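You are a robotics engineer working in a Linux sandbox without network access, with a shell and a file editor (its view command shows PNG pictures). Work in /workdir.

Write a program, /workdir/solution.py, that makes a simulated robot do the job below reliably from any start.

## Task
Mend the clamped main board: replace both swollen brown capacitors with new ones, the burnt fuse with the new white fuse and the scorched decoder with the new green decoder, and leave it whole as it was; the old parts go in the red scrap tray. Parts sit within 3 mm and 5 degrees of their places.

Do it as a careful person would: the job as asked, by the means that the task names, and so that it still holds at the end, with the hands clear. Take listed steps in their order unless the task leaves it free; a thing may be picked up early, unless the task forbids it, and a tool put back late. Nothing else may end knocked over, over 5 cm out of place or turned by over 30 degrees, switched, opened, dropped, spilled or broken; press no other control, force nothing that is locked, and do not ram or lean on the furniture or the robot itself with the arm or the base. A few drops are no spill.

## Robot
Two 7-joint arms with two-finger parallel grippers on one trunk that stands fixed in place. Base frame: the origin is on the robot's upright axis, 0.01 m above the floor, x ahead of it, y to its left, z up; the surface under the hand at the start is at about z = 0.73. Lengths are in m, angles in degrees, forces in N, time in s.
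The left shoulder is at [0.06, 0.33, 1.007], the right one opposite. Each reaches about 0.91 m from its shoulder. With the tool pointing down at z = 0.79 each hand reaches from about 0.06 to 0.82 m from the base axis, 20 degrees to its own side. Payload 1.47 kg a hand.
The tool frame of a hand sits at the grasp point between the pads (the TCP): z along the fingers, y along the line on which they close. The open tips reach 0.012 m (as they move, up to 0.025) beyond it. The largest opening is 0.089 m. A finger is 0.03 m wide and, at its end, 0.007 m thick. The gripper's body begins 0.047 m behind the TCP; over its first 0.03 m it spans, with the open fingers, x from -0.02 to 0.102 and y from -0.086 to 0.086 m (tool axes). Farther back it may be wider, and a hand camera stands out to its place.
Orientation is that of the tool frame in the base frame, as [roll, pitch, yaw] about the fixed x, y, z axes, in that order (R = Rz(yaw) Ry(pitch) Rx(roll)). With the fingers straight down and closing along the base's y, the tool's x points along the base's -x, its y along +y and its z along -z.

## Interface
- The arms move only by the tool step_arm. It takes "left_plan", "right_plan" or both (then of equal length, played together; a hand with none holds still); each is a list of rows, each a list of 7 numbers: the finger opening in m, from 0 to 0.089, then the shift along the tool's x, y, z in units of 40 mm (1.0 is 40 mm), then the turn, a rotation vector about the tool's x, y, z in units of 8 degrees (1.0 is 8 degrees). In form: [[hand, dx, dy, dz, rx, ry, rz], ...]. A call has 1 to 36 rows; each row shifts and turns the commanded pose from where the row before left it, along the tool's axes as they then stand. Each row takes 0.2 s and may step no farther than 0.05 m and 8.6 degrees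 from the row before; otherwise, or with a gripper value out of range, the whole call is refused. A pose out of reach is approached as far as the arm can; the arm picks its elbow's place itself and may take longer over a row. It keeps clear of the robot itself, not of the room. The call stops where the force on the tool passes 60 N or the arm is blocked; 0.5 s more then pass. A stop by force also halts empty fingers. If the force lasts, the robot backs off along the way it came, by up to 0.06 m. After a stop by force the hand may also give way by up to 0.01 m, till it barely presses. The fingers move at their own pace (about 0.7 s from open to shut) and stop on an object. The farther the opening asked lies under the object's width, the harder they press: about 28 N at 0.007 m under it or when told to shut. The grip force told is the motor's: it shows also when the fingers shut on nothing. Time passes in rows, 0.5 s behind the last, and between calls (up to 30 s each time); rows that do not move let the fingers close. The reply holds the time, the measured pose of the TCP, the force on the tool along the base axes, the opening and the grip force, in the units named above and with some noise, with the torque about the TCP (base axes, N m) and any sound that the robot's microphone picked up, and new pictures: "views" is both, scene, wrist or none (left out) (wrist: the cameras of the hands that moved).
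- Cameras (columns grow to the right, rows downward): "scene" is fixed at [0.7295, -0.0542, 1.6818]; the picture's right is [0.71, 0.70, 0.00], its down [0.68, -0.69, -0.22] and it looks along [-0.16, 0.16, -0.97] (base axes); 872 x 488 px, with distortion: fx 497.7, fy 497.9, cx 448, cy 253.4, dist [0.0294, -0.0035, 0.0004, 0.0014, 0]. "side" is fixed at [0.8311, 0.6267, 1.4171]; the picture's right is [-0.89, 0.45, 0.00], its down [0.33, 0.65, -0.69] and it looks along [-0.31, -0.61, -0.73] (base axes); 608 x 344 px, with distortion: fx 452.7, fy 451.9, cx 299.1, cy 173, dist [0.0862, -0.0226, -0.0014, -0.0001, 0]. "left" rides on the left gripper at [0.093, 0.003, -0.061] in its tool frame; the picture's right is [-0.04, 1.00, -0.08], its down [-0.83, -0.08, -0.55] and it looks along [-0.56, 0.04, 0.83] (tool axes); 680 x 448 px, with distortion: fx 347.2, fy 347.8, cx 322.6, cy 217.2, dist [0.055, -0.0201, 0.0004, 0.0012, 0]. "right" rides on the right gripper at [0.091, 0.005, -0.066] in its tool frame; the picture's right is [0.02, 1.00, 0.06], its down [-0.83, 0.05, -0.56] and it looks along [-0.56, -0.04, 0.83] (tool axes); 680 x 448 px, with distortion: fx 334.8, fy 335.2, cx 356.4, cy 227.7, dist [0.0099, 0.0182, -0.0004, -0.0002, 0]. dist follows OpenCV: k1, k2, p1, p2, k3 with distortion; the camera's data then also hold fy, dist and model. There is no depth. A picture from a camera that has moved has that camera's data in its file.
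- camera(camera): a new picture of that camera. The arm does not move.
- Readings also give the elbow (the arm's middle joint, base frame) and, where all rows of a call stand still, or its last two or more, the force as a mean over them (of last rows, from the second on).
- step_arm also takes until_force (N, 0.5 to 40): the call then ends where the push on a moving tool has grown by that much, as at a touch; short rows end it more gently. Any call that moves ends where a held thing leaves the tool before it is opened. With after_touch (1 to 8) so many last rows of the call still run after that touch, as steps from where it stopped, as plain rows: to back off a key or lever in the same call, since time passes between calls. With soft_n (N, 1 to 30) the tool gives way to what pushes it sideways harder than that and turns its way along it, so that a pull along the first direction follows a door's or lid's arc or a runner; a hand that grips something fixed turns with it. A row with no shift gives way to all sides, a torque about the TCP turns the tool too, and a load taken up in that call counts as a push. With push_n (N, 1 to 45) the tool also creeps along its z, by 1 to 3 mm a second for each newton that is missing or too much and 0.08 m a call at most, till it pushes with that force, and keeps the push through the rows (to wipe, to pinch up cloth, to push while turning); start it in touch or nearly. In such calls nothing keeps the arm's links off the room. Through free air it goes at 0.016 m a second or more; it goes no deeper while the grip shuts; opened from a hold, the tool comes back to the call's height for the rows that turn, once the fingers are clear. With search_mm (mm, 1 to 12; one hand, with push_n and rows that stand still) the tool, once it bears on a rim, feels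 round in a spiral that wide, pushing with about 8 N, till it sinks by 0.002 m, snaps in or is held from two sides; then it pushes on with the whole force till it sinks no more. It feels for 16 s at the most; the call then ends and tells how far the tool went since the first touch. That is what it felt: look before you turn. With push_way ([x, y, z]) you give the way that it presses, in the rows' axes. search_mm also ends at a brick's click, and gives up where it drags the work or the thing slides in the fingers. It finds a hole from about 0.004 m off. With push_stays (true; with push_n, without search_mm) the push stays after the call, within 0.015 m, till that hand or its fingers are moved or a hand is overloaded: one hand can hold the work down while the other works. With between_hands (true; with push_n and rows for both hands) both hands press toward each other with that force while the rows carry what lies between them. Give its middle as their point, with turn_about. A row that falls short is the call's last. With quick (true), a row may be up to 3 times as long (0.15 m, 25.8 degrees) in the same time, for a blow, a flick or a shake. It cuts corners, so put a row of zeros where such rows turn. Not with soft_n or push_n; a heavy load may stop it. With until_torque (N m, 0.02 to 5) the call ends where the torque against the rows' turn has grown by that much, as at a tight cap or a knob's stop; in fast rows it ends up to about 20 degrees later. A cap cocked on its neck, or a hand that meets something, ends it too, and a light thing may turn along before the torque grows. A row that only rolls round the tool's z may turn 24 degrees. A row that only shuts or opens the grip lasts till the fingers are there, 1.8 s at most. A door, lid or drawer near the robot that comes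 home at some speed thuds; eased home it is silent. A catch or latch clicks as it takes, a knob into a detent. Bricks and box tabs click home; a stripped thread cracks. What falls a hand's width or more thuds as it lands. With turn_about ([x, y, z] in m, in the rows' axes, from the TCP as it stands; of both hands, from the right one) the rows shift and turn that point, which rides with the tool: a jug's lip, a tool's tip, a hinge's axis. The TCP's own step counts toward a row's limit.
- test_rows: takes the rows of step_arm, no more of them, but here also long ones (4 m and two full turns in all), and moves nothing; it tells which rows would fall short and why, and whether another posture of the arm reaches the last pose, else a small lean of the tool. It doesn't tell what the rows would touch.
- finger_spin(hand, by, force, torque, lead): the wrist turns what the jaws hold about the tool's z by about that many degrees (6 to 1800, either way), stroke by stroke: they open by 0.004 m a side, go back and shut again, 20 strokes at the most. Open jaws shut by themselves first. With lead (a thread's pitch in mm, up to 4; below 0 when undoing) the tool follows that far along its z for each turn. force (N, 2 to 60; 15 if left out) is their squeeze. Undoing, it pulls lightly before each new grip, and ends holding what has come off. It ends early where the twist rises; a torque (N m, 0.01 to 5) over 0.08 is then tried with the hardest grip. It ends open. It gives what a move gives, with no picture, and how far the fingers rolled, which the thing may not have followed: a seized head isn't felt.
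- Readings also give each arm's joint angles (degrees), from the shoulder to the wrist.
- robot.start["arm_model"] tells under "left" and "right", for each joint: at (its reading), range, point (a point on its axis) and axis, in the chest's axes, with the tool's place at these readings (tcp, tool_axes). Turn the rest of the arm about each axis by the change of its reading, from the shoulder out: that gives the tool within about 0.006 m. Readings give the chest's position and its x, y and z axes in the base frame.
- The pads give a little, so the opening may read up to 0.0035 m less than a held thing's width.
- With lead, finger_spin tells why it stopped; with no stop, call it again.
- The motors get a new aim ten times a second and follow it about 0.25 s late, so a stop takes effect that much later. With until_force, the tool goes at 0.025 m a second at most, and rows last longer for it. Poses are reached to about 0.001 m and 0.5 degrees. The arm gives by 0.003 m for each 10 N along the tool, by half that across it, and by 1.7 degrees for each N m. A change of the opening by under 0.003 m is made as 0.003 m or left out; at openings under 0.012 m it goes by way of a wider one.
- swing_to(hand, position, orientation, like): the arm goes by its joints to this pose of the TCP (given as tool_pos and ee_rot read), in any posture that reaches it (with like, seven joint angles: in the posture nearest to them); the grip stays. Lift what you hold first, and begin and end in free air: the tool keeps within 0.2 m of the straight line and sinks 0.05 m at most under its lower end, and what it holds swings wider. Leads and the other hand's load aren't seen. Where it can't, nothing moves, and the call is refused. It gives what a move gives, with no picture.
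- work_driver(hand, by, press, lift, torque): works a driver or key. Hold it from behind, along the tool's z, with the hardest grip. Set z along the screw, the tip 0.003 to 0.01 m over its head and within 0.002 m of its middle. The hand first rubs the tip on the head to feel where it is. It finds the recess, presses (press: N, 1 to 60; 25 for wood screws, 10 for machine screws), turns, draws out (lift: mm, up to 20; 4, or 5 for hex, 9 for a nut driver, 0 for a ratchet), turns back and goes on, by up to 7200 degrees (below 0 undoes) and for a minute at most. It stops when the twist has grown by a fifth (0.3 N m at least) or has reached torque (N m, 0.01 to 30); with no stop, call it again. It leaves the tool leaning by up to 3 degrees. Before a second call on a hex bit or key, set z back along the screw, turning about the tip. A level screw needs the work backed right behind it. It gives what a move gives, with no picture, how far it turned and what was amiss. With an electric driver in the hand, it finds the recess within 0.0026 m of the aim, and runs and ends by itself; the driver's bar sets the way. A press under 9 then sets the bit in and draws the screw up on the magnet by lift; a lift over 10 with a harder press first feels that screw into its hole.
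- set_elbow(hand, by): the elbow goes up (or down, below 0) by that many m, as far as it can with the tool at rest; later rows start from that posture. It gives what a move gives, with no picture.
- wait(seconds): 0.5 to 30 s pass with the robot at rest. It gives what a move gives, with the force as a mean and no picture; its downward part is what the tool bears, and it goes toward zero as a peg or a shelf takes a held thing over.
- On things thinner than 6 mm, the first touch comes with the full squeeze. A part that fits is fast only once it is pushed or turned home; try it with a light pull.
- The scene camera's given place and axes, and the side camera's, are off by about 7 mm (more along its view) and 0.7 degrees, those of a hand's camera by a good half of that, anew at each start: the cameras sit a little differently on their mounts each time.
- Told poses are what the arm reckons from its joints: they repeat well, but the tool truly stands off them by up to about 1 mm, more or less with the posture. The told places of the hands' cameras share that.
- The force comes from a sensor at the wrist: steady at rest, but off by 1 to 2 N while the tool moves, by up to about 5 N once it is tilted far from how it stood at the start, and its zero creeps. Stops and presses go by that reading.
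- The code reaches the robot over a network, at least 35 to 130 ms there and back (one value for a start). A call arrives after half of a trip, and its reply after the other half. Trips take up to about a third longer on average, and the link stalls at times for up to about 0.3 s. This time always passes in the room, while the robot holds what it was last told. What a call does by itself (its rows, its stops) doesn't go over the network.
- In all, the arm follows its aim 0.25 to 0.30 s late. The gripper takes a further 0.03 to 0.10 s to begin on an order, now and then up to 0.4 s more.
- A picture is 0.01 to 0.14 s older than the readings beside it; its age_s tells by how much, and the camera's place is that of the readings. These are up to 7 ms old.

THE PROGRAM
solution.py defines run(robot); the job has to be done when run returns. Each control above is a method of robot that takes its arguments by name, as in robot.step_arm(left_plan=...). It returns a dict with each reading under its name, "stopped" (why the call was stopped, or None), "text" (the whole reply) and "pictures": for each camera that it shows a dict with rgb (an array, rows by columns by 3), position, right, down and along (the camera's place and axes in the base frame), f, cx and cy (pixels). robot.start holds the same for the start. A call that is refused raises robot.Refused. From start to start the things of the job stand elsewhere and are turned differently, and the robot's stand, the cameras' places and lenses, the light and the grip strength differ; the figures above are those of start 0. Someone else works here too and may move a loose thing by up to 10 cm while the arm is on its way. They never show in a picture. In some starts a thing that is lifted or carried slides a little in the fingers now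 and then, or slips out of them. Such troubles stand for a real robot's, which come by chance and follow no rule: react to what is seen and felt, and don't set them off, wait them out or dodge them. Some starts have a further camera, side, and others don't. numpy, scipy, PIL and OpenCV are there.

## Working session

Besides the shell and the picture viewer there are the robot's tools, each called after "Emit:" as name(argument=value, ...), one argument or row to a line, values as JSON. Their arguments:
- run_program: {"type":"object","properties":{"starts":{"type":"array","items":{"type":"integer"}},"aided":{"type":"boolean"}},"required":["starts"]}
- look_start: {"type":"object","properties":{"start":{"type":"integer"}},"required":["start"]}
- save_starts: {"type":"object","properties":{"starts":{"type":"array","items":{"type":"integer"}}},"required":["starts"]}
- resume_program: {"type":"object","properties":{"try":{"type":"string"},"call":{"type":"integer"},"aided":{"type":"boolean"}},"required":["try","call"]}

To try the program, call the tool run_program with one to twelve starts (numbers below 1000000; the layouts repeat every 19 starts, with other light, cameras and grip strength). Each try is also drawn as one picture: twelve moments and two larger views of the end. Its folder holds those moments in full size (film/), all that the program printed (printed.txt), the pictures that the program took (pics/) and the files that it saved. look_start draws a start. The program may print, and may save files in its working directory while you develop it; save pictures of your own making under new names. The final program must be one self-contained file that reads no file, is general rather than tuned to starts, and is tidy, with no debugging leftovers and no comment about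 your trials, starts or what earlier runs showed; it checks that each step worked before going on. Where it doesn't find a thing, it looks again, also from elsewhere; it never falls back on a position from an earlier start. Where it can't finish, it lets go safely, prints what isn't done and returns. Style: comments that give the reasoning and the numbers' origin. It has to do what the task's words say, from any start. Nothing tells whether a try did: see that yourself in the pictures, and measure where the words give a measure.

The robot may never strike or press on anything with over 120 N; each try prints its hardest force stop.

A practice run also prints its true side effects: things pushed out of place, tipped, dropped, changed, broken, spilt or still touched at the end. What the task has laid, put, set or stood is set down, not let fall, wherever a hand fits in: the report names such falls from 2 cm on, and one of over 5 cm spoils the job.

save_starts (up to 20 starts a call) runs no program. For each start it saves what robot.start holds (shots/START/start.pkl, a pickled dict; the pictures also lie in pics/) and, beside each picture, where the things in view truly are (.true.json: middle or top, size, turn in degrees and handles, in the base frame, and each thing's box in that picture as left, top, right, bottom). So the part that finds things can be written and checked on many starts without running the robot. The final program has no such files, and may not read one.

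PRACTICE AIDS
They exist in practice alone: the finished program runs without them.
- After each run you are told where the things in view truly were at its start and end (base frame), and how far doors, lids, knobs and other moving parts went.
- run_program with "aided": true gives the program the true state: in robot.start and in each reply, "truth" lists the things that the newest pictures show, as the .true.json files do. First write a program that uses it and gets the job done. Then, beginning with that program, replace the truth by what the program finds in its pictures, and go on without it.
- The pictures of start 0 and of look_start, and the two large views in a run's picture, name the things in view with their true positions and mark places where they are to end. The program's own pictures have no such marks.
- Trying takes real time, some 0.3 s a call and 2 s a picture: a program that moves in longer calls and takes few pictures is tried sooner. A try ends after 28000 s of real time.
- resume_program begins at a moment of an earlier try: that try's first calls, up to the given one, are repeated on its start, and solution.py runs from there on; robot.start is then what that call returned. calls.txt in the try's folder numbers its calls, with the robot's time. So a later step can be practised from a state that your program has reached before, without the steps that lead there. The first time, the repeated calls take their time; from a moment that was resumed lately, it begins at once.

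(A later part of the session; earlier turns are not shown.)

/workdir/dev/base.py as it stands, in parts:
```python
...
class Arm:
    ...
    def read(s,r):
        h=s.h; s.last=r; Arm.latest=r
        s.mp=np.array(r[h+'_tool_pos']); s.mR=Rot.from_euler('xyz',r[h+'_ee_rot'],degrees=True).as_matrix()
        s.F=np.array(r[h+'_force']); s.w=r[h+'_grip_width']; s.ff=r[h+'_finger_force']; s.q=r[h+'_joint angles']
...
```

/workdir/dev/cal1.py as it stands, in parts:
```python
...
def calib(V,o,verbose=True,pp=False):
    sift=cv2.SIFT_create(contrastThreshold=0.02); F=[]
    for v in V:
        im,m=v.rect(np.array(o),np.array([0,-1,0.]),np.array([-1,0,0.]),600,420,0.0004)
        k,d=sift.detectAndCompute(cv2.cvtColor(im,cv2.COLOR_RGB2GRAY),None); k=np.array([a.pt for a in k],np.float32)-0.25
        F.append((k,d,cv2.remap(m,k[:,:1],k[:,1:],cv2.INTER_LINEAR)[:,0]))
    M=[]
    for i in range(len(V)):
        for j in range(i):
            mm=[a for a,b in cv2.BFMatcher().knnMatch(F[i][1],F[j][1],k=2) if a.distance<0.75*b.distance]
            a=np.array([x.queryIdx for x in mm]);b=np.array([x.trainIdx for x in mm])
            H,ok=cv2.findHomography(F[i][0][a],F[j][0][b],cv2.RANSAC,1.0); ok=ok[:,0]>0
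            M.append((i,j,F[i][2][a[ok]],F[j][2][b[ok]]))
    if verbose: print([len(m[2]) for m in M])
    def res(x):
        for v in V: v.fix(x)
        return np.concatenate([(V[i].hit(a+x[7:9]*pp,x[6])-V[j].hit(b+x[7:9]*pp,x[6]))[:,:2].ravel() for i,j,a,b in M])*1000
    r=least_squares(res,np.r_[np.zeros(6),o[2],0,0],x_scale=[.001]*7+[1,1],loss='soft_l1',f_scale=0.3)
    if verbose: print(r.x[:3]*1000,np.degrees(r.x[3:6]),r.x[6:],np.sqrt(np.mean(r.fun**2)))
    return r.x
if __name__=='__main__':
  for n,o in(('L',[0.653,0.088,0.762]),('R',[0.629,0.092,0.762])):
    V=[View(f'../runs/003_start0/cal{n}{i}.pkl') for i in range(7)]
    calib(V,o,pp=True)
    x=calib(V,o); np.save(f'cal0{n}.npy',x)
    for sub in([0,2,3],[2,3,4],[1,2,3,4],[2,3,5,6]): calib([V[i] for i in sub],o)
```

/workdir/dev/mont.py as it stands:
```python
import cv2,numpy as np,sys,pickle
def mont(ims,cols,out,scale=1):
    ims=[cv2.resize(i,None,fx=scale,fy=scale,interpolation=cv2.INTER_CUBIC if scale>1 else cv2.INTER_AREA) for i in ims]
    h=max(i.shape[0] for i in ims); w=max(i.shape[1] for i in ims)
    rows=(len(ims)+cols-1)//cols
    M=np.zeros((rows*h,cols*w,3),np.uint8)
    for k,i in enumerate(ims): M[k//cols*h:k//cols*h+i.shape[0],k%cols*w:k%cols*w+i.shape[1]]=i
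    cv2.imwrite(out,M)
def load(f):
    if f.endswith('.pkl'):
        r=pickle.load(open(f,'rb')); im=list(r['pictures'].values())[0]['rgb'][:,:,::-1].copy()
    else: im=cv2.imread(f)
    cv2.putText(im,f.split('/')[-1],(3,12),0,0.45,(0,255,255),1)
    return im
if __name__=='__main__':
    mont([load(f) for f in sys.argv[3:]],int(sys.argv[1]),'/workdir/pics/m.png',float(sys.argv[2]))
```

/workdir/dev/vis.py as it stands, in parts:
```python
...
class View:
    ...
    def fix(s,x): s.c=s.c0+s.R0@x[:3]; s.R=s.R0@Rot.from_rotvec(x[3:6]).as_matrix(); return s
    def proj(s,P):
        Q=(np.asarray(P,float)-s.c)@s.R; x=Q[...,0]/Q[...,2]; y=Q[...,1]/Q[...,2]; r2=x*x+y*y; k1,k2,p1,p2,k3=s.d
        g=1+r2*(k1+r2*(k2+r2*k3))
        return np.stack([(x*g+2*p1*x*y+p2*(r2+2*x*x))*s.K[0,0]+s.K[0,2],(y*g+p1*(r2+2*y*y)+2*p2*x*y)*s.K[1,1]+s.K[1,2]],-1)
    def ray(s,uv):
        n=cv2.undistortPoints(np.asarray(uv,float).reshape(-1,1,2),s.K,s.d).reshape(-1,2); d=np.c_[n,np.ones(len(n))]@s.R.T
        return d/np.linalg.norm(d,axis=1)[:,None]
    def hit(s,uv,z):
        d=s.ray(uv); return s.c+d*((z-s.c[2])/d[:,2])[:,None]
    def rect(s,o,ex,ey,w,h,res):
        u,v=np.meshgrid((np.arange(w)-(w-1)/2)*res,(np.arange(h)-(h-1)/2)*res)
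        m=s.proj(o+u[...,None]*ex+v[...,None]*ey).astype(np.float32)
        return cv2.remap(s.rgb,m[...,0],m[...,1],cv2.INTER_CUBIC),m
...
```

Emit:
run_program(
  starts=[0],
  aided=true,
)

```text
start 0: the program ran to its end; ended at 309 s after 204 calls; force stops 0; side effects: none; picture: runs/004_start0/film.png
truly, at the start (base frame, m): clamped main board middle [0.653, 0.088, 0.756], turned -84.0 degrees; new blue capacitor middle [0.732, 0.256, 0.74], turned 86.0 degrees; new blue capacitor middle [0.761, 0.203, 0.74], turned -45.0 degrees; new white fuse middle [0.562, 0.364, 0.741], turned 135.0 degrees; new green decoder middle [0.526, 0.212, 0.741], turned 167.0 degrees; tin shield cover middle [0.675, 0.045, 0.779], turned -84.0 degrees; swollen brown capacitor middle [0.62, 0.148, 0.78], turned -84.0 degrees; swollen brown capacitor middle [0.675, 0.154, 0.78], turned -84.0 degrees; burnt fuse middle [0.617, 0.086, 0.771], turned -84.0 degrees; red scrap tray top [0.691, -0.164, 0.742], turned -83.0 degrees; red scrap tray middle [0.691, -0.164, 0.751], turned -83.0 degrees; blue cloth middle [0.662, -0.448, 0.751], its own corners [[0.796, -0.481, 0.731], [0.743, -0.411, 0.731], [0.591, -0.392, 0.731], [0.541, -0.543, 0.752]], 28% lying open; slate work mat middle [0.638, 0.065, 0.739], turned -83.0 degrees
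truly, at the end (base frame, m): clamped main board middle [0.618, 0.109, 0.759], turned -81.0 degrees; new blue capacitor middle [0.732, 0.256, 0.74], turned 86.0 degrees; new blue capacitor middle [0.761, 0.203, 0.74], turned -45.0 degrees; new white fuse middle [0.562, 0.364, 0.741], turned 135.0 degrees; new green decoder middle [0.526, 0.212, 0.741], turned 167.0 degrees; tin shield cover middle [0.46, 0.05, 0.747], turned -84.0 degrees; swollen brown capacitor middle [0.48, 0.201, 0.741], turned -89.0 degrees; swollen brown capacitor middle [0.649, 0.152, 0.776], turned -167.0 degrees; burnt fuse middle [0.582, 0.105, 0.774], turned -81.0 degrees; scorched decoder middle [0.46, 0.13, 0.744], turned -84.0 degrees; red scrap tray top [0.691, -0.164, 0.742], turned -83.0 degrees; red scrap tray middle [0.691, -0.164, 0.751], turned -83.0 degrees; slate work mat middle [0.638, 0.065, 0.739], turned -83.0 degrees; blue cloth middle [0.662, -0.448, 0.751], its own corners [[0.796, -0.481, 0.731], [0.743, -0.411, 0.731], [0.591, -0.392, 0.731], [0.541, -0.543, 0.752]], 28% lying open
13.5] w 0.0104 27.9 stop None {}
left t 256.1 tgt [0.617 0.086 0.806] err [ 0.4  0.1 -4.7] rot [-0.5  0.7 -0.2] F [  1.    0.1 -12.9] w 0.0104 27.8 stop None {}
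left t 257.3 tgt [0.617 0.086 0.87 ] err [ 0.7 -1.8  2.4] rot [-0.3 -0.  -0.1] F [-0.3  0.1  0.1] w 0.0 23.2 stop stopped in row 2 (left hand): the held thing left the tool; the commanded pose is now the measured one {}
left t 260.4 tgt [0.46 0.36 0.87] err [-0.3 -0.7  0.3] rot [0. 0. 0.] F [-0.1  0.1 -0.3] w 0.0 22.8 stop None {}
left t 266.1 tgt [0.46 0.36 0.75] err [ 0.7 -1.6  4.3] rot [0. 0. 0.] F [ 0.   0.1 -0.2] w 0.0 22.5 stop stopped in row 24 (left hand): the force on the tool changed by as much as was asked; the commanded pose now lies on the row's line, as far along as the tool got {}
left t 267.8 tgt [0.4607 0.3584 0.7543] err [0.5 0.1 0.6] rot [ 0.  -0.1  0. ] F [1.2 0.4 2.3] w 0.02 0.0 stop None {}
left t 269.0 tgt [0.46 0.36 0.87] err [-0.8  0.1 -1. ] rot [ 0.  -0.1  0. ] F [ 0.   0.4 -0.7] w 0.02 0.1 stop None {}
left t 274.3 tgt [0.5766 0.086  0.8098] err [-1.4  1.4 -0.2] rot [-0.1  0.1  0.1] F [-0.3  0.1 -0.3] w 0.02 0.0 stop None {}
left t 277.6 tgt [0.617  0.1149 0.805 ] err [-1.7  1.2  0.2] rot [ 0. -0.  0.] F [-0.1 -0.1  0.1] w 0.02 0.1 stop None {}
left t 281.0 tgt [0.5902 0.15   0.8098] err [-1.3  1.1 -0.1] rot [-0.1 -0.1  0. ] F [-0.6  0.  -0.4] w 0.02 0.0 stop None {}
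left t 284.1 tgt [0.6319 0.196  0.8073] err [-1.7  1.   1.2] rot [-0.6  0.3 -0.2] F [-3.2 -0.1  1.1] w 0.0207 0.3 stop None {}
left t 287.3 tgt [0.6172 0.045  0.8098] err [-0.6  1.6  0.5] rot [-0.1  0.  -0. ] F [-0.3 -0.1 -0.5] w 0.02 0.0 stop None {'heard': 'pop'}
left t 290.2 tgt [0.6329 0.0839 0.8194] err [-0.9  1.   0.3] rot [-0.2 -0.1  0. ] F [-0.6 -0.1 -0.4] w 0.02 0.1 stop None {}
left t 294.1 tgt [0.6002 0.088  0.8395] err [-1.2  1.8 -0.3] rot [-0.1  0.  -0.1] F [-0.5  0.1 -0.4] w 0.02 0.1 stop None {}
left t 298.0 tgt [0.45 0.25 1.  ] err [-1.5  1.   0. ] rot [-0.2 -0.3 -0.2] F [-0.1  0.   0.1] w 0.02 0.0 stop None {}
right t 301.1 tgt [ 0.5  -0.08  0.9 ] err [-0.6 -1.4  0.4] rot [0.1 0.2 0.2] F [ 0.   0.3 -0.2] w 0.0196 0.1 stop None {}
left t 304.1 tgt [0.5    0.0836 1.0313] err [-1.2  1.1  0. ] rot [-0.1  0.3  0.3] F [ 0.1  0.  -0.2] w 0.02 0.1 stop None {}
right t 307.3 tgt [ 0.5  -0.08  0.9 ] err [-0.8 -1.   0.9] rot [ 0.1 -0.1  0.4] F [0.2 0.3 0.1] w 0.0196 0.0 stop None {}
right t 308.8 tgt [ 0.5  -0.08  0.9 ] err [-0.8 -1.   0.9] rot [ 0.  -0.1  0.4] F [0.3 0.4 0.1] w 0.0888 0.1 stop None {}
```

```bash
cd /workdir/runs/004_start0; grep -e TOUCH printed.txt; grep -e "^left t" printed.txt | awk '$3>80 && $3<258' | sed -e 's/stopped in row/row/; s/the force on the tool changed.*got/TOUCH/; s/stop None//; s/{}//; s/rot \[[^]]*\]//; s/left t//; s/  */ /g' | cut -c1-170;  python3 ../../dev/mont.py 3 1 olddec0.pkl olddec1.pkl dec_b.pkl cap0_a.pkl cap0_b.pkl fuse0.pkl fuse1.pkl g1.pkl g0.pkl
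```

```text
TOUCH 0.089 [0.4992 0.3293 0.7495] [-0.3  0.2  0.7]
TOUCH 0.06 [0.5    0.3305 0.7585] [-0.4  0.   0.4]
TOUCH 0.04 [0.5003 0.3303 0.7615] [-0.2 -0.1  0.2]
TOUCH 0.02 [0.4994 0.3295 0.7626] [-0.2  0.1  0.2]
TOUCH 0.006 [0.5003 0.3301 0.7622] [ 0.  -0.1  0.1]
TOUCH 0 [0.5002 0.3299 0.7617] [-0.2  0.   0.1]
 80.2 tgt [0.5 0.33 0.735] err [ 0.2 -0.1 26.7] F [-0.2 0. 0.1] w 0.0 22.6 stop row 4 (left hand): TOUCH 
 82.2 tgt [0.5 0.33 0.86] err [-0.4 -0.3 -0.6] F [ 0. 0. -0.3] w 0.0 17.0 
 86.3 tgt [0.675 0.045 0.828] err [-0.3 1.1 1.1] F [ 0. -0.2 -0.1] w 0.0751 0.0 
 88.4 tgt [0.675 0.045 0.798] err [0.2 0.7 0.9] F [ 0. 0. -0.2] w 0.0751 0.1 
 89.8 tgt [0.675 0.045 0.798] err [ 0.3 -0.3 1.5] F [ 0.3 -2.6 -0.3] w 0.0573 27.6 
 91.2 tgt [0.675 0.045 0.799] err [ 0.3 -0.3 0.5] F [ 1. -2.8 -0.1] w 0.0573 27.8 
 92.4 tgt [0.675 0.045 0.8 ] err [ 0.3 -0.3 -0.5] F [ 1.9 -3.5 -1.7] w 0.0573 27.6 
 93.6 tgt [0.675 0.045 0.801] err [ 0.3 -0.3 -1.5] F [ 2.7 -3.8 -2.8] w 0.0573 27.6 
 94.9 tgt [0.675 0.045 0.802] err [ 0.3 -0.3 -2.5] F [ 3.3 -4.3 -4.2] w 0.0573 27.6 
 96.1 tgt [0.675 0.045 0.803] err [ 0.2 -0.3 -3.5] F [ 4.2 -4.6 -5.8] w 0.0573 27.1 
 97.4 tgt [0.675 0.045 0.804] err [-0.4 -0.3 -4.5] F [ 3.7 -4.4 -6.8] w 0.0573 27.7 
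 98.6 tgt [0.675 0.045 0.805] err [-0.4 -0.3 -5.5] F [ 3.2 -3.4 -7.8] w 0.0573 27.9 
 99.8 tgt [0.675 0.045 0.806] err [-0.2 0.9 0.2] F [-0.1 0.1 -0.3] w 0.0573 28.0 {'heard': 'pop'}
 101.1 tgt [0.675 0.045 0.807] err [0. 0.9 1.4] F [-0.1 -0.1 -0.2] w 0.0573 27.2 
 102.3 tgt [0.675 0.045 0.808] err [0.1 0.9 1.4] F [-0.1 -0.1 -0.5] w 0.0573 27.7 
 103.6 tgt [0.675 0.045 0.809] err [-0.2 0.9 1.2] F [-0.2 0.1 -0.3] w 0.0573 27.5 
 104.8 tgt [0.675 0.045 0.81 ] err [0. 0.9 1.2] F [ 0. 0.2 -0.4] w 0.0573 27.8 
 105.9 tgt [0.675 0.045 0.87 ] err [-0.3 1.2 0. ] F [ 0.3 -0.3 -0.8] w 0.0573 27.5 
 108.0 tgt [0.46 0.05 0.87] err [-0.3 0.7 0.6] F [ 0.1 0.2 -0.1] w 0.0573 27.7 
 113.1 tgt [0.46 0.05 0.75] err [ 0.6 0.1 17.5] F [-0.1 -0.1 -0.1] w 0.0573 28.3 stop row 23 (left hand): TOUCH 
 114.5 tgt [0.4606 0.0501 0.7675] err [0. 0. 0.] F [ 0.1 0.2 -0.2] w 0.0751 0.1 
 115.8 tgt [0.46 0.05 0.87] err [0.1 0. 0.6] F [0.7 0.4 0.2] w 0.0751 0.0 
 118.5 tgt [0.6156 0.045 0.8398] err [-0.4 -0.1 -0.1] F [-0.3 0.1 -0.7] w 0.0751 0.0 
 121.4 tgt [0.6272 0.0732 0.8494] err [ 0.4 0.2 -0.2] F [-0.1 0. -0.4] w 0.0751 0.0 
 126.0 tgt [0.674 0.045 0.829] err [-0.3 0.4 -0.2] F [-0.2 0. 0. ] w 0.0562 0.0 
 128.1 tgt [0.674 0.045 0.799] err [ 0.1 0.4 -1. ] F [-0.4 0.3 0. ] w 0.0562 0.1 
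 129.5 tgt [0.674 0.045 0.799] err [-0.3 -0.5 -0.5] F [ 0.1 -1.3 -0.1] w 0.0381 27.6 
 130.8 tgt [0.674 0.045 0.8 ] err [-0.3 -0.5 -1.5] F [-1.4 -2.1 -0.1] w 0.0381 28.0 
 132.1 tgt [0.674 0.045 0.801] err [-0.2 -0.5 -2.5] F [-0.6 -2.4 -1.7] w 0.0381 27.9 
 133.3 tgt [0.674 0.045 0.802] err [-0.3 -0.4 -3.5] F [ 1.1 -2.4 -3.3] w 0.0381 27.9 
 134.6 tgt [0.674 0.045 0.803] err [-0.3 -0.4 -4.5] F [ 1.2 -3.3 -4.6] w 0.0381 27.9 
 135.8 tgt [0.674 0.045 0.804] err [-0.3 -0.4 -5.5] F [ 2.8 -3.2 -6. ] w 0.0381 27.8 
 137.1 tgt [0.674 0.045 0.805] err [-0.5 -0.5 -6.5] F [ 2.4 -4.2 -7.3] w 0.0381 27.8 
 138.3 tgt [0.674 0.045 0.806] err [-0.6 -0.4 -7.1] F [ 2.6 -4. -8. ] w 0.0381 27.8 
 139.6 tgt [0.674 0.045 0.807] err [-0.7 -0.1 -7.4] F [ 2.4 -3.8 -9. ] w 0.0381 28.1 
 140.8 tgt [0.674 0.045 0.808] err [-0.7 0. -8.4] F [ 2.4 -3.8 -9. ] w 0.0381 28.0 
 142.0 tgt [0.674 0.045 0.809] err [-0.1 1. -0.4] F [-0.1 -0.1 -0.3] w 0.0381 28.1 {'heard': 'pop'}
 143.3 tgt [0.674 0.045 0.81 ] err [ 0. 0.9 -0.3] F [-0.2 0.2 -0.1] w 0.0381 28.0 
 144.5 tgt [0.674 0.045 0.811] err [-0.3 0.7 -0.6] F [-0.2 0.2 -0.2] w 0.0381 28.4 
 145.6 tgt [0.674 0.045 0.87 ] err [-0.8 -0.6 -0.5] F [-0.1 0.3 -0.7] w 0.0381 27.8 
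 147.7 tgt [0.46 0.13 0.87] err [-0.2 0.1 -0.4] F [ 0.2 0. -0.2] w 0.0381 28.0 
 152.9 tgt [0.46 0.13 0.75] err [-0.2 -0.1 15.9] F [-0.4 0.2 0.7] w 0.0381 27.1 stop row 23 (left hand): TOUCH 
 154.3 tgt [0.4598 0.1299 0.7659] err [0.1 0. 0. ] F [-0.1 0.3 -0.2] w 0.0559 0.1 
 155.6 tgt [0.46 0.13 0.87] err [0.1 0.2 0.1] F [-0.3 -0.3 0. ] w 0.0559 0.1 
 158.8 tgt [0.62 0.148 0.835] err [ 0.1 1.1 -0.5] F [ 0. 0.2 -0.1] w 0.04 0.0 
 160.9 tgt [0.62 0.148 0.805] err [-0.1 0.6 -1. ] F [-0.1 0.2 0.1] w 0.04 0.1 
 162.3 tgt [0.62 0.148 0.805] err [-0.1 0.8 -0.8] F [0. 0.3 0.4] w 0.0207 27.8 
 164.5 tgt [0.62 0.148 0.806] err [-0.1 0.8 -1.8] F [ 1.1 -0.3 -2.6] w 0.0207 28.3 
 165.7 tgt [0.62 0.148 0.807] err [-0.1 0.8 -2.7] F [ 1.2 -0.3 -5.7] w 0.0207 27.8 
 167.0 tgt [0.62 0.148 0.808] err [-0.2 0.3 -2.7] F [ 0.2 -0.9 -6.9] w 0.0207 27.5 
 168.2 tgt [0.62 0.148 0.809] err [-0.1 0.4 -2.3] F [ 0.2 -1. -9.7] w 0.0207 28.1 
 169.4 tgt [0.62 0.148 0.81 ] err [ 0. 0. -2.5] F [ 0.2 -1. -9.6] w 0.0207 27.7 
 170.7 tgt [0.62 0.148 0.811] err [ 0.1 -0.1 -2.3] F [ 0.2 -1. -9.5] w 0.0207 27.9 
 171.9 tgt [0.62 0.148 0.812] err [ 0.2 -0.3 -2.6] F [ 0.4 -1.1 -9.7] w 0.0207 27.4 
 173.2 tgt [0.62 0.148 0.813] err [ 0.1 -0.3 -2.4] F [ 0.2 -0.9 -9.8] w 0.0207 27.3 
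 174.4 tgt [0.62 0.148 0.814] err [ 0.3 -0.3 -2.9] F [ 0.9 -2.6 -10.2] w 0.0207 27.7 
 175.7 tgt [0.62 0.148 0.815] err [ 0.2 -0.4 -2.9] F [ 1.3 -2.1 -10.1] w 0.0207 28.1 
 176.9 tgt [0.62 0.148 0.816] err [ 0.2 -0.4 -2.9] F [ 1.1 -2.4 -10.2] w 0.0207 28.3 
 178.1 tgt [0.62 0.148 0.817] err [ 0.5 -0.3 -2.4] F [ 0.7 -2.4 -10.2] w 0.0207 28.0 
 179.2 tgt [0.62 0.148 0.87 ] err [-0.7 1.7 0.2] F [-3.1 2. -8.8] w 0.0211 27.6 
 181.1 tgt [0.46 0.2 0.87] err [0.3 0.4 1.4] F [-0.3 0.1 -0.3] w 0.0211 27.9 
 186.0 tgt [0.46 0.2 0.75] err [ 0.4 0.4 22.4] F [-2.1 0.9 5. ] w 0.0211 27.9 stop row 22 (left hand): TOUCH 
 188.5 tgt [0.4604 0.2004 0.7724] err [ 0. 0. -1.1] F [-0.1 0.1 -0.3] w 0.0396 0.0 
 189.7 tgt [0.46 0.2 0.87] err [-0.5 -0.3 -0.5] F [-0.3 0.3 -0.1] w 0.0396 0.1 
 193.2 tgt [0.675 0.154 0.835] err [-0.3 0.9 -2. ] F [-0.1 0.3 -0.2] w 0.0396 0.1 
 194.8 tgt [0.675 0.154 0.805] err [ 0.5 1.3 19.3] F [0.3 0.9 1.8] w 0.04 0.0 stop row 5 (left hand): TOUCH 
 196.4 tgt [0.6755 0.1553 0.8243] err [-0.7 -0.8 -0.9] F [-0.1 0.2 -0.1] w 0.0 22.5 
 197.8 tgt [0.6755 0.1553 0.8253] err [-0.4 -0.7 -0.6] F [-0.2 0.2 -0.5] w 0.0 22.9 
 199.0 tgt [0.6755 0.1553 0.8263] err [-0.5 -0.7 -0.7] F [-0.2 0.1 -0.2] w 0.0 22.3 
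 200.2 tgt [0.6755 0.1553 0.8273] err [-0.5 -0.8 -0.8] F [-0.2 0.1 0. ] w 0.0 22.4 
 201.5 tgt [0.6755 0.1553 0.8283] err [-0.6 -0.8 -0.5] F [-0.2 0. -0.3] w 0.0 22.8 
 202.7 tgt [0.6755 0.1553 0.8293] err [-0.5 -0.6 -0.9] F [-0.2 0.1 -0.1] w 0.0 22.3 
 204.0 tgt [0.6755 0.1553 0.8303] err [-0.6 -0.6 -0.9] F [-0.1 0. -0.2] w 0.0 22.4 
 205.2 tgt [0.6755 0.1553 0.8313] err [-0.6 -0.5 -1. ] F [ 0. 0.2 -0.2] w 0.0 22.4 
 206.4 tgt [0.6755 0.1553 0.8323] err [-0.6 -0.4 -0.9] F [-0.2 0.1 -0.2] w 0.0 23.1 
 207.7 tgt [0.6755 0.1553 0.8333] err [-0.5 -0.7 -0.9] F [-0.2 0.1 -0.2] w 0.0 22.5 
 208.9 tgt [0.6755 0.1553 0.8343] err [-0.7 -0.8 -1. ] F [-0.2 -0.2 0. ] w 0.0 22.6 
 210.2 tgt [0.6755 0.1553 0.8353] err [-0.6 -0.7 -1.1] F [-0.3 0.3 -0.1] w 0.0 22.4 
 211.4 tgt [0.6755 0.1553 0.8363] err [-0.6 -0.7 -1.1] F [-0.4 0.2 -0.1] w 0.0 22.5 
 212.2 tgt [0.6755 0.1553 0.87 ] err [-0.5 -0.8 -1.1] F [ 0.2 0.1 -0.6] w 0.0 22.2 
 214.6 tgt [0.46 0.27 0.87] err [-0.3 0. -0.3] F [-0.2 0.1 -0.1] w 0.0 22.6 
 220.2 tgt [0.46 0.27 0.75] err [-0.8 0.1 4. ] F [-0.5 0.4 0.7] w 0.0 22.4 stop row 24 (left hand): TOUCH 
 221.8 tgt [0.4592 0.2701 0.754 ] err [0. 0. 0.] F [ 0. 0.1 -0.1] w 0.04 0.0 
 223.0 tgt [0.46 0.27 0.87] err [ 0.4 -0.3 0.6] F [-0.3 0. -0.2] w 0.04 0.0 
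 226.5 tgt [0.5861 0.086 0.8073] err [-0.5 -0.7 -0.3] F [-0.5 0.1 -0.2] w 0.04 0.1 
 229.8 tgt [0.617 0.1149 0.805 ] err [ 0.3 -0.3 -0.7] F [-0.2 0.1 -0.1] w 0.04 0.1 
 233.2 tgt [0.5961 0.086 0.8089] err [-0.3 -0.3 -0.4] F [0. 0.2 0.1] w 0.04 0.0 
 237.4 tgt [0.617 0.086 0.824] err [ 0.4 -0.6 -0.5] F [-0.1 0.1 0. ] w 0.02 0.1 
 239.4 tgt [0.617 0.086 0.794] err [ 0.4 0.1 -1.2] F [-0.2 -0.1 -0.3] w 0.02 0.1 
 241.1 tgt [0.617 0.086 0.794] err [-2.5 -1. -1.2] F [-4.4 1.5 1.4] w 0.01 28.4 
 242.4 tgt [0.617 0.086 0.795] err [-2.3 -1. -2.1] F [-4.9 1.7 0.6] w 0.01 28.2 
 243.7 tgt [0.617 0.086 0.796] err [-2.2 -1. -3. ] F [-4.1 1.2 -0.8] w 0.01 28.3 
 244.9 tgt [0.617 0.086 0.797] err [-1.8 -0.6 -3.2] F [-2.5 -0.5 -4.1] w 0.01 28.2 
 246.1 tgt [0.617 0.086 0.798] err [-1. -0.2 -3.2] F [-2.6 0.3 -6. ] w 0.01 27.8 
 247.4 tgt [0.617 0.086 0.799] err [-0.7 -0.1 -3.7] F [-2. 1.2 -7.4] w 0.01 27.9 
 248.6 tgt [0.617 0.086 0.8 ] err [-0.4 0. -4.4] F [ -1.2 2. -10.4] w 0.01 27.9 
 249.9 tgt [0.617 0.086 0.801] err [ 0.1 -0.3 -4.5] F [ -0.2 1.7 -12. ] w 0.01 28.0 
 251.1 tgt [0.617 0.086 0.802] err [ 0.2 -0.7 -5. ] F [ 1.9 0.1 -13.2] w 0.01 28.5 
 252.3 tgt [0.617 0.086 0.803] err [ 0.2 -0.3 -5.2] F [ 1.8 0.1 -13.5] w 0.01 28.1 
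 253.6 tgt [0.617 0.086 0.804] err [ 0.6 -0.3 -5.2] F [ 1.5 -0.1 -13.5] w 0.0104 28.1 
 254.8 tgt [0.617 0.086 0.805] err [ 0.4 0.2 -5.2] F [ 1.5 -0.1 -13.5] w 0.0104 27.9 
 256.1 tgt [0.617 0.086 0.806] err [ 0.4 0.1 -4.7] F [ 1. 0.1 -12.9] w 0.0104 27.8 
 257.3 tgt [0.617 0.086 0.87 ] err [ 0.7 -1.8 2.4] F [-0.3 0.1 0.1] w 0.0 23.2 stop row 2 (left hand): the held thing left the tool; the commanded pose is now the measure
```

View /workdir/pics/m.png

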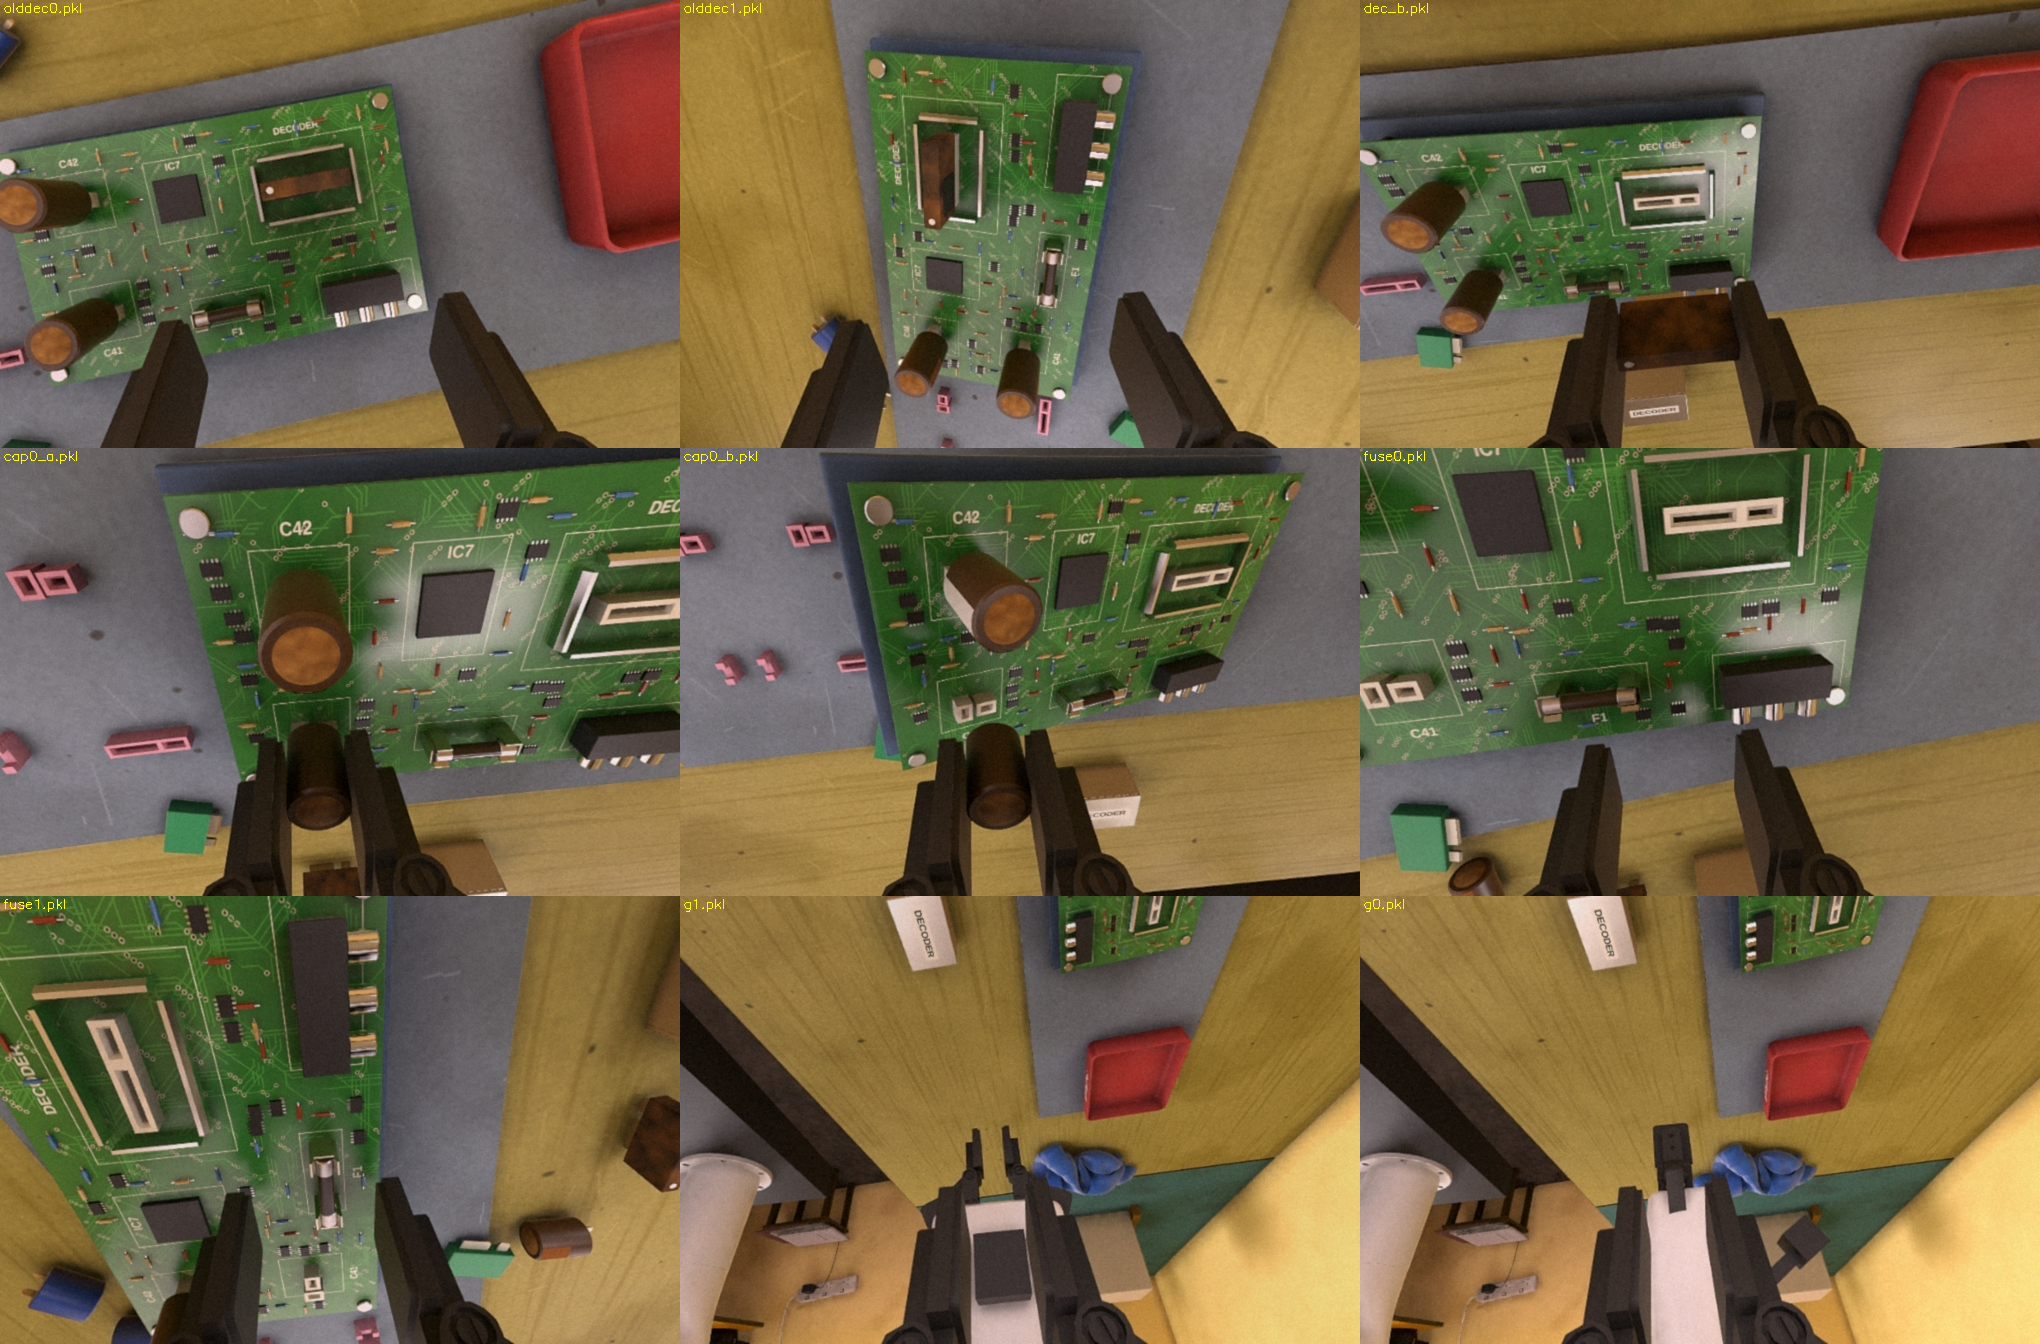

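```bash
cd /workdir/dev; python3 - <<'E'
s=open('cal1.py').read()
s=s[:s.index("    def res(x):")]+'''    def res(x):
        for v in V: v.fix(x)
        return np.concatenate([(V[j].proj(V[i].hit(a,x[6]))-b).ravel() for i,j,a,b in M]+[x[:3]/0.004,x[3:6]/0.007])
    r=least_squares(res,np.r_[np.zeros(6),o[2]],x_scale=[.001]*7,loss='soft_l1',f_scale=0.5)
    res(r.x)
    if verbose: print(r.x[:3]*1000,np.degrees(r.x[3:6]),r.x[6:],np.median(np.abs(r.fun)))
    return r.x
if __name__=='__main__':
  for n,o in(('L',[0.653,0.088,0.762]),('R',[0.653,0.088,0.762])):
    V=[View(f'../runs/004_start0/cal{n}{i}.pkl') for i in range(6)]
    x=calib(V,o); np.save(f'cal0{n}.npy',x)
    print([ (np.round((v.c0-v.tp)@v.tR*1000,2)) for v in V])
    for sub in([1,2,3,4],[0,3,4,5],[1,2,3,4,5],[0,1,2,3,4]): calib([V[i].fix(np.zeros(6)) for i in sub],o)
'''
s=s.replace("ok=ok[:,0]>0\n","ok=ok[:,0]>0\n            if ok.sum()<12: continue\n").replace("    if verbose: print([len(m[2]) for m in M])\n","").replace("            H,ok=","            if len(a)<12: continue\n            H,ok=")
open('cal1.py','w').write(s)
E
python3 cal1.py
```

```text
[-2.1832 -3.6951 -1.0057] [-0.4331 -0.3904  0.8037] [0.7662] 1.1536988225263656
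[array([ 92.66,   3.48, -61.75]), array([ 92.55,   3.09, -61.88]), array([ 92.54,   3.28, -62.  ]), array([ 92.62,   3.3 , -61.37]), array([ 92.58,   3.65, -61.56]), array([ 92.78,   3.32, -61.42])]
[ -1.9454  -5.9598 -35.8199] [-5.4102  1.1311  1.4663] [0.7998] 4.700788929170244
[-3.789  -5.5178  6.6204] [-0.3596 -0.1702  0.9417] [0.7612] 0.4545267906812711
[ -5.9492 -32.3246   2.8665] [-7.6127  1.2879  1.5703] [0.7591] 7.246785128788787
[  18.5637   74.5411 -171.7738] [-2.234 -0.768  3.144] [0.9516] 3.0685376248101193
[ 1.0232 11.794  -4.5364] [0.5751 0.0842 0.159 ] [0.7788] 1.6594753580853023
[array([ 89.89,   5.04, -65.6 ]), array([ 89.49,   5.28, -65.54]), array([ 89.91,   4.69, -65.91]), array([ 89.61,   5.11, -65.89]), array([ 89.67,   5.16, -65.51]), array([ 89.89,   5.4 , -66.01])]
[ 1.3734  0.7432 11.4553] [-0.1056  0.2357  0.4061] [0.76] 0.24234027200860453
[ 0.5814 16.4073 14.6601] [ 0.0924 -0.6025  1.8247] [0.8095] 2.5998818127156937
[1.7368 6.133  4.0812] [0.2737 0.0256 0.3086] [0.7689] 0.7191960959476091
[1.3281 2.672  9.261 ] [0.1057 0.207  0.3654] [0.7627] 0.3835940289302755
```

```bash
cd /workdir/dev; cat > cal2.py <<'E'
from vis import *
import sys
def tracks(V,o):
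    ims=[];maps=[]
    for v in V:
        im,m=v.rect(np.array(o),np.array([0,-1,0.]),np.array([-1,0,0.]),600,420,0.0004); ims.append(im); maps.append(m)
    G=[cv2.GaussianBlur(i[...,0].astype(np.float32),(0,0),0.8) for i in ims]
    G=[g-cv2.GaussianBlur(g,(0,0),5) for g in G]
    r=ims[0].astype(int); green=cv2.blur(((r[...,1]>1.15*r[...,0])&(r[...,1]>1.15*r[...,2])).astype(np.float32),(31,31))>0.85
    pts=cv2.goodFeaturesToTrack(G[0],200,0.01,12,mask=green.astype(np.uint8),blockSize=9)[:,0].astype(int)
    T=np.full((len(V),len(pts),2),np.nan); h=14;S=30
    for n,(x,y) in enumerate(pts):
        if min(x,y)<h+S or x>=600-h-S or y>=420-h-S: continue
        t=G[0][y-h:y+h+1,x-h:x+h+1]
        for i in range(len(V)):
            c=cv2.matchTemplate(G[i][y-h-S:y+h+S+1,x-h-S:x+h+S+1],t,cv2.TM_CCOEFF_NORMED)
            _,b,_,(a,e)=cv2.minMaxLoc(c)
            if b<0.7 or min(a,e)==0 or max(a,e)==2*S: continue
            dx=0.5*(c[e,a-1]-c[e,a+1])/(c[e,a-1]+c[e,a+1]-2*b); dy=0.5*(c[e-1,a]-c[e+1,a])/(c[e-1,a]+c[e+1,a]-2*b)
            q=(float(x+a-S+dx),float(y+e-S+dy))
            T[i,n]=[cv2.getRectSubPix(np.ascontiguousarray(maps[i][...,k]),(1,1),q)[0,0] for k in(0,1)]
    return T[:,(~np.isnan(T[...,0])).sum(0)>=3],ims
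def points(V,T):
    A=np.zeros((T.shape[1],3,3));b=np.zeros((T.shape[1],3))
    for v,t in zip(V,T):
        ok=~np.isnan(t[:,0])
        if not ok.any(): continue
        d=v.ray(t[ok]); M=np.eye(3)-d[:,:,None]*d[:,None]; A[ok]+=M; b[ok]+=M@v.c
    return np.linalg.solve(A,b[...,None])[...,0]
def calib(V,o):
    for v in V: v.fix(np.zeros(6))
    x=np.zeros(6); o=np.array(o)
    for it in range(2):
        T,ims=tracks(V,o)
        for thr in(6,2,1.2,None):
            def err(x):
                for v in V: v.fix(x)
                P=points(V,T); return np.nan_to_num(np.array([v.proj(P) for v in V])-T)
            x=least_squares(lambda x:np.r_[err(x).ravel(),x[:3]/0.004,x[3:]/0.007],x,x_scale=.001,loss='soft_l1',f_scale=0.5).x
            e=np.linalg.norm(err(x),axis=2)
            if thr: T=T[:,e.max(0)<thr]
        P=points(V,T); o[2]=np.median(P[:,2])
    A=np.c_[P[:,:2]-o[:2],np.ones(len(P))]
    print(x[:3]*1000,np.degrees(x[3:]),o[2].round(4),(e>0).sum(1),np.array([np.median(a[a>0]) for a in e]).round(2),np.degrees(np.linalg.lstsq(A,P[:,2],rcond=None)[0][:2]))
    return x
if __name__=='__main__':
  for n,o in(('L',[0.653,0.088,0.762]),('R',[0.653,0.088,0.762])):
    V=[View(f'../runs/004_start0/cal{n}{i}.pkl') for i in range(6)]
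    x=calib(V,o); np.save(f'cal0{n}.npy',x)
    for sub in([1,2,3,4],[0,3,4,5],[3,1,2,4,5],[0,1,2,3,4]): calib([V[i] for i in sub],o)
  calib([View(f'../runs/003_start0/calL{i}.pkl') for i in range(7)],o)
  calib([View(f'../runs/003_start0/calL{i}.pkl') for i in range(7)]+[View(f'../runs/004_start0/calL{i}.pkl') for i in range(6)],o)
E
time python3 cal2.py
```

```text
[-3.0242 -4.7221  4.0129] [-0.1566 -0.3091  0.502 ] 0.7613 [84 60 54 55 68 72] [0.18 0.41 0.35 0.37 0.28 0.31] [-0.2166 -0.0627]
[-2.6364 -3.9436  0.6483] [-0.3893 -0.3133  0.5125] 0.7645 [36 32 33 35] [0.19 0.23 0.28 0.18] [-0.3094  0.2349]
[-2.6708 -3.594   3.1353] [ 0.0332 -0.3781  0.4179] 0.7621 [77 62 71 70] [0.11 0.16 0.15 0.18] [-0.1515  0.2043]
[-3.2893 -4.9887  3.9293] [-0.2518 -0.2138  0.5115] 0.7611 [25 12 17 25 17] [0.23 0.46 0.43 0.22 0.27] [-0.3188 -0.0479]
[-2.0603 -1.9178 -1.8023] [-0.1917 -0.4217  0.4952] 0.7675 [88 73 65 64 75] [0.11 0.24 0.26 0.27 0.23] [-0.2211  0.1469]
[1.2464 1.1682 8.9752] [-0.351   0.2444  0.3799] 0.7627 [93 75 70 53 78 71] [0.13 0.21 0.26 0.3  0.24 0.19] [-0.0588  0.0592]
[ 1.629   0.1397 12.7503] [-0.0959  0.191   0.3966] 0.7588 [39 34 27 37] [0.16 0.24 0.1  0.13] [-0.2735  0.4191]
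[1.3251 0.5479 8.8772] [-0.4255  0.2348  0.3233] 0.7619 [85 66 82 66] [0.11 0.22 0.18 0.17] [-0.0075  0.2194]
[1.2525 2.1328 8.844 ] [-0.0857  0.237   0.3717] 0.7629 [43 23 35 42 24] [0.12 0.21 0.19 0.17 0.17] [-0.1333  0.0766]
[ 1.5891 -1.9688 14.8824] [-0.3477  0.2321  0.3954] 0.7562 [120  96  90  77 106] [0.12 0.17 0.2  0.19 0.19] [0.0056 0.0354]
[-1.7817 -3.3099  2.8095] [ 0.1753 -0.5648  0.3407] 0.7619 [95 87 76 85 81 71 49] [0.43 0.4  0.26 0.27 0.54 0.27 0.42] [-0.2046 -0.0599]
[-2.6685 -3.8754  3.3816] [ 0.007  -0.3566  0.4859] 0.7619 [78 64 57 70 65 53 31 78 54 51 48 62 54] [0.41 0.36 0.24 0.35 0.75 0.37 0.56 0.2  0.46 0.6  0.26 0.43 0.36] [-0.3766 -0.2188]
real	0m11.267s
user	0m10.573s
sys	0m1.218s
```

```bash
cd /workdir/dev; cat > z.py <<'E'
from vis import *
from mont import mont
ims=[]
def g(im): return (255*(im/255.)**0.55).astype(np.uint8)[:,:,::-1]
for s,h in((3,'left'),(5,'right')):
    im=View(f'../shots/{s}/start.pkl',h).rgb; ims.append(g(im[248:,40:640]))
ims.append(g(View('../runs/004_start0/fuse0.pkl').rgb[248:,40:640]))
mont(ims,1,'../pics/m.png',2.4)
E
python3 z.py
```

```text
(no output)
```

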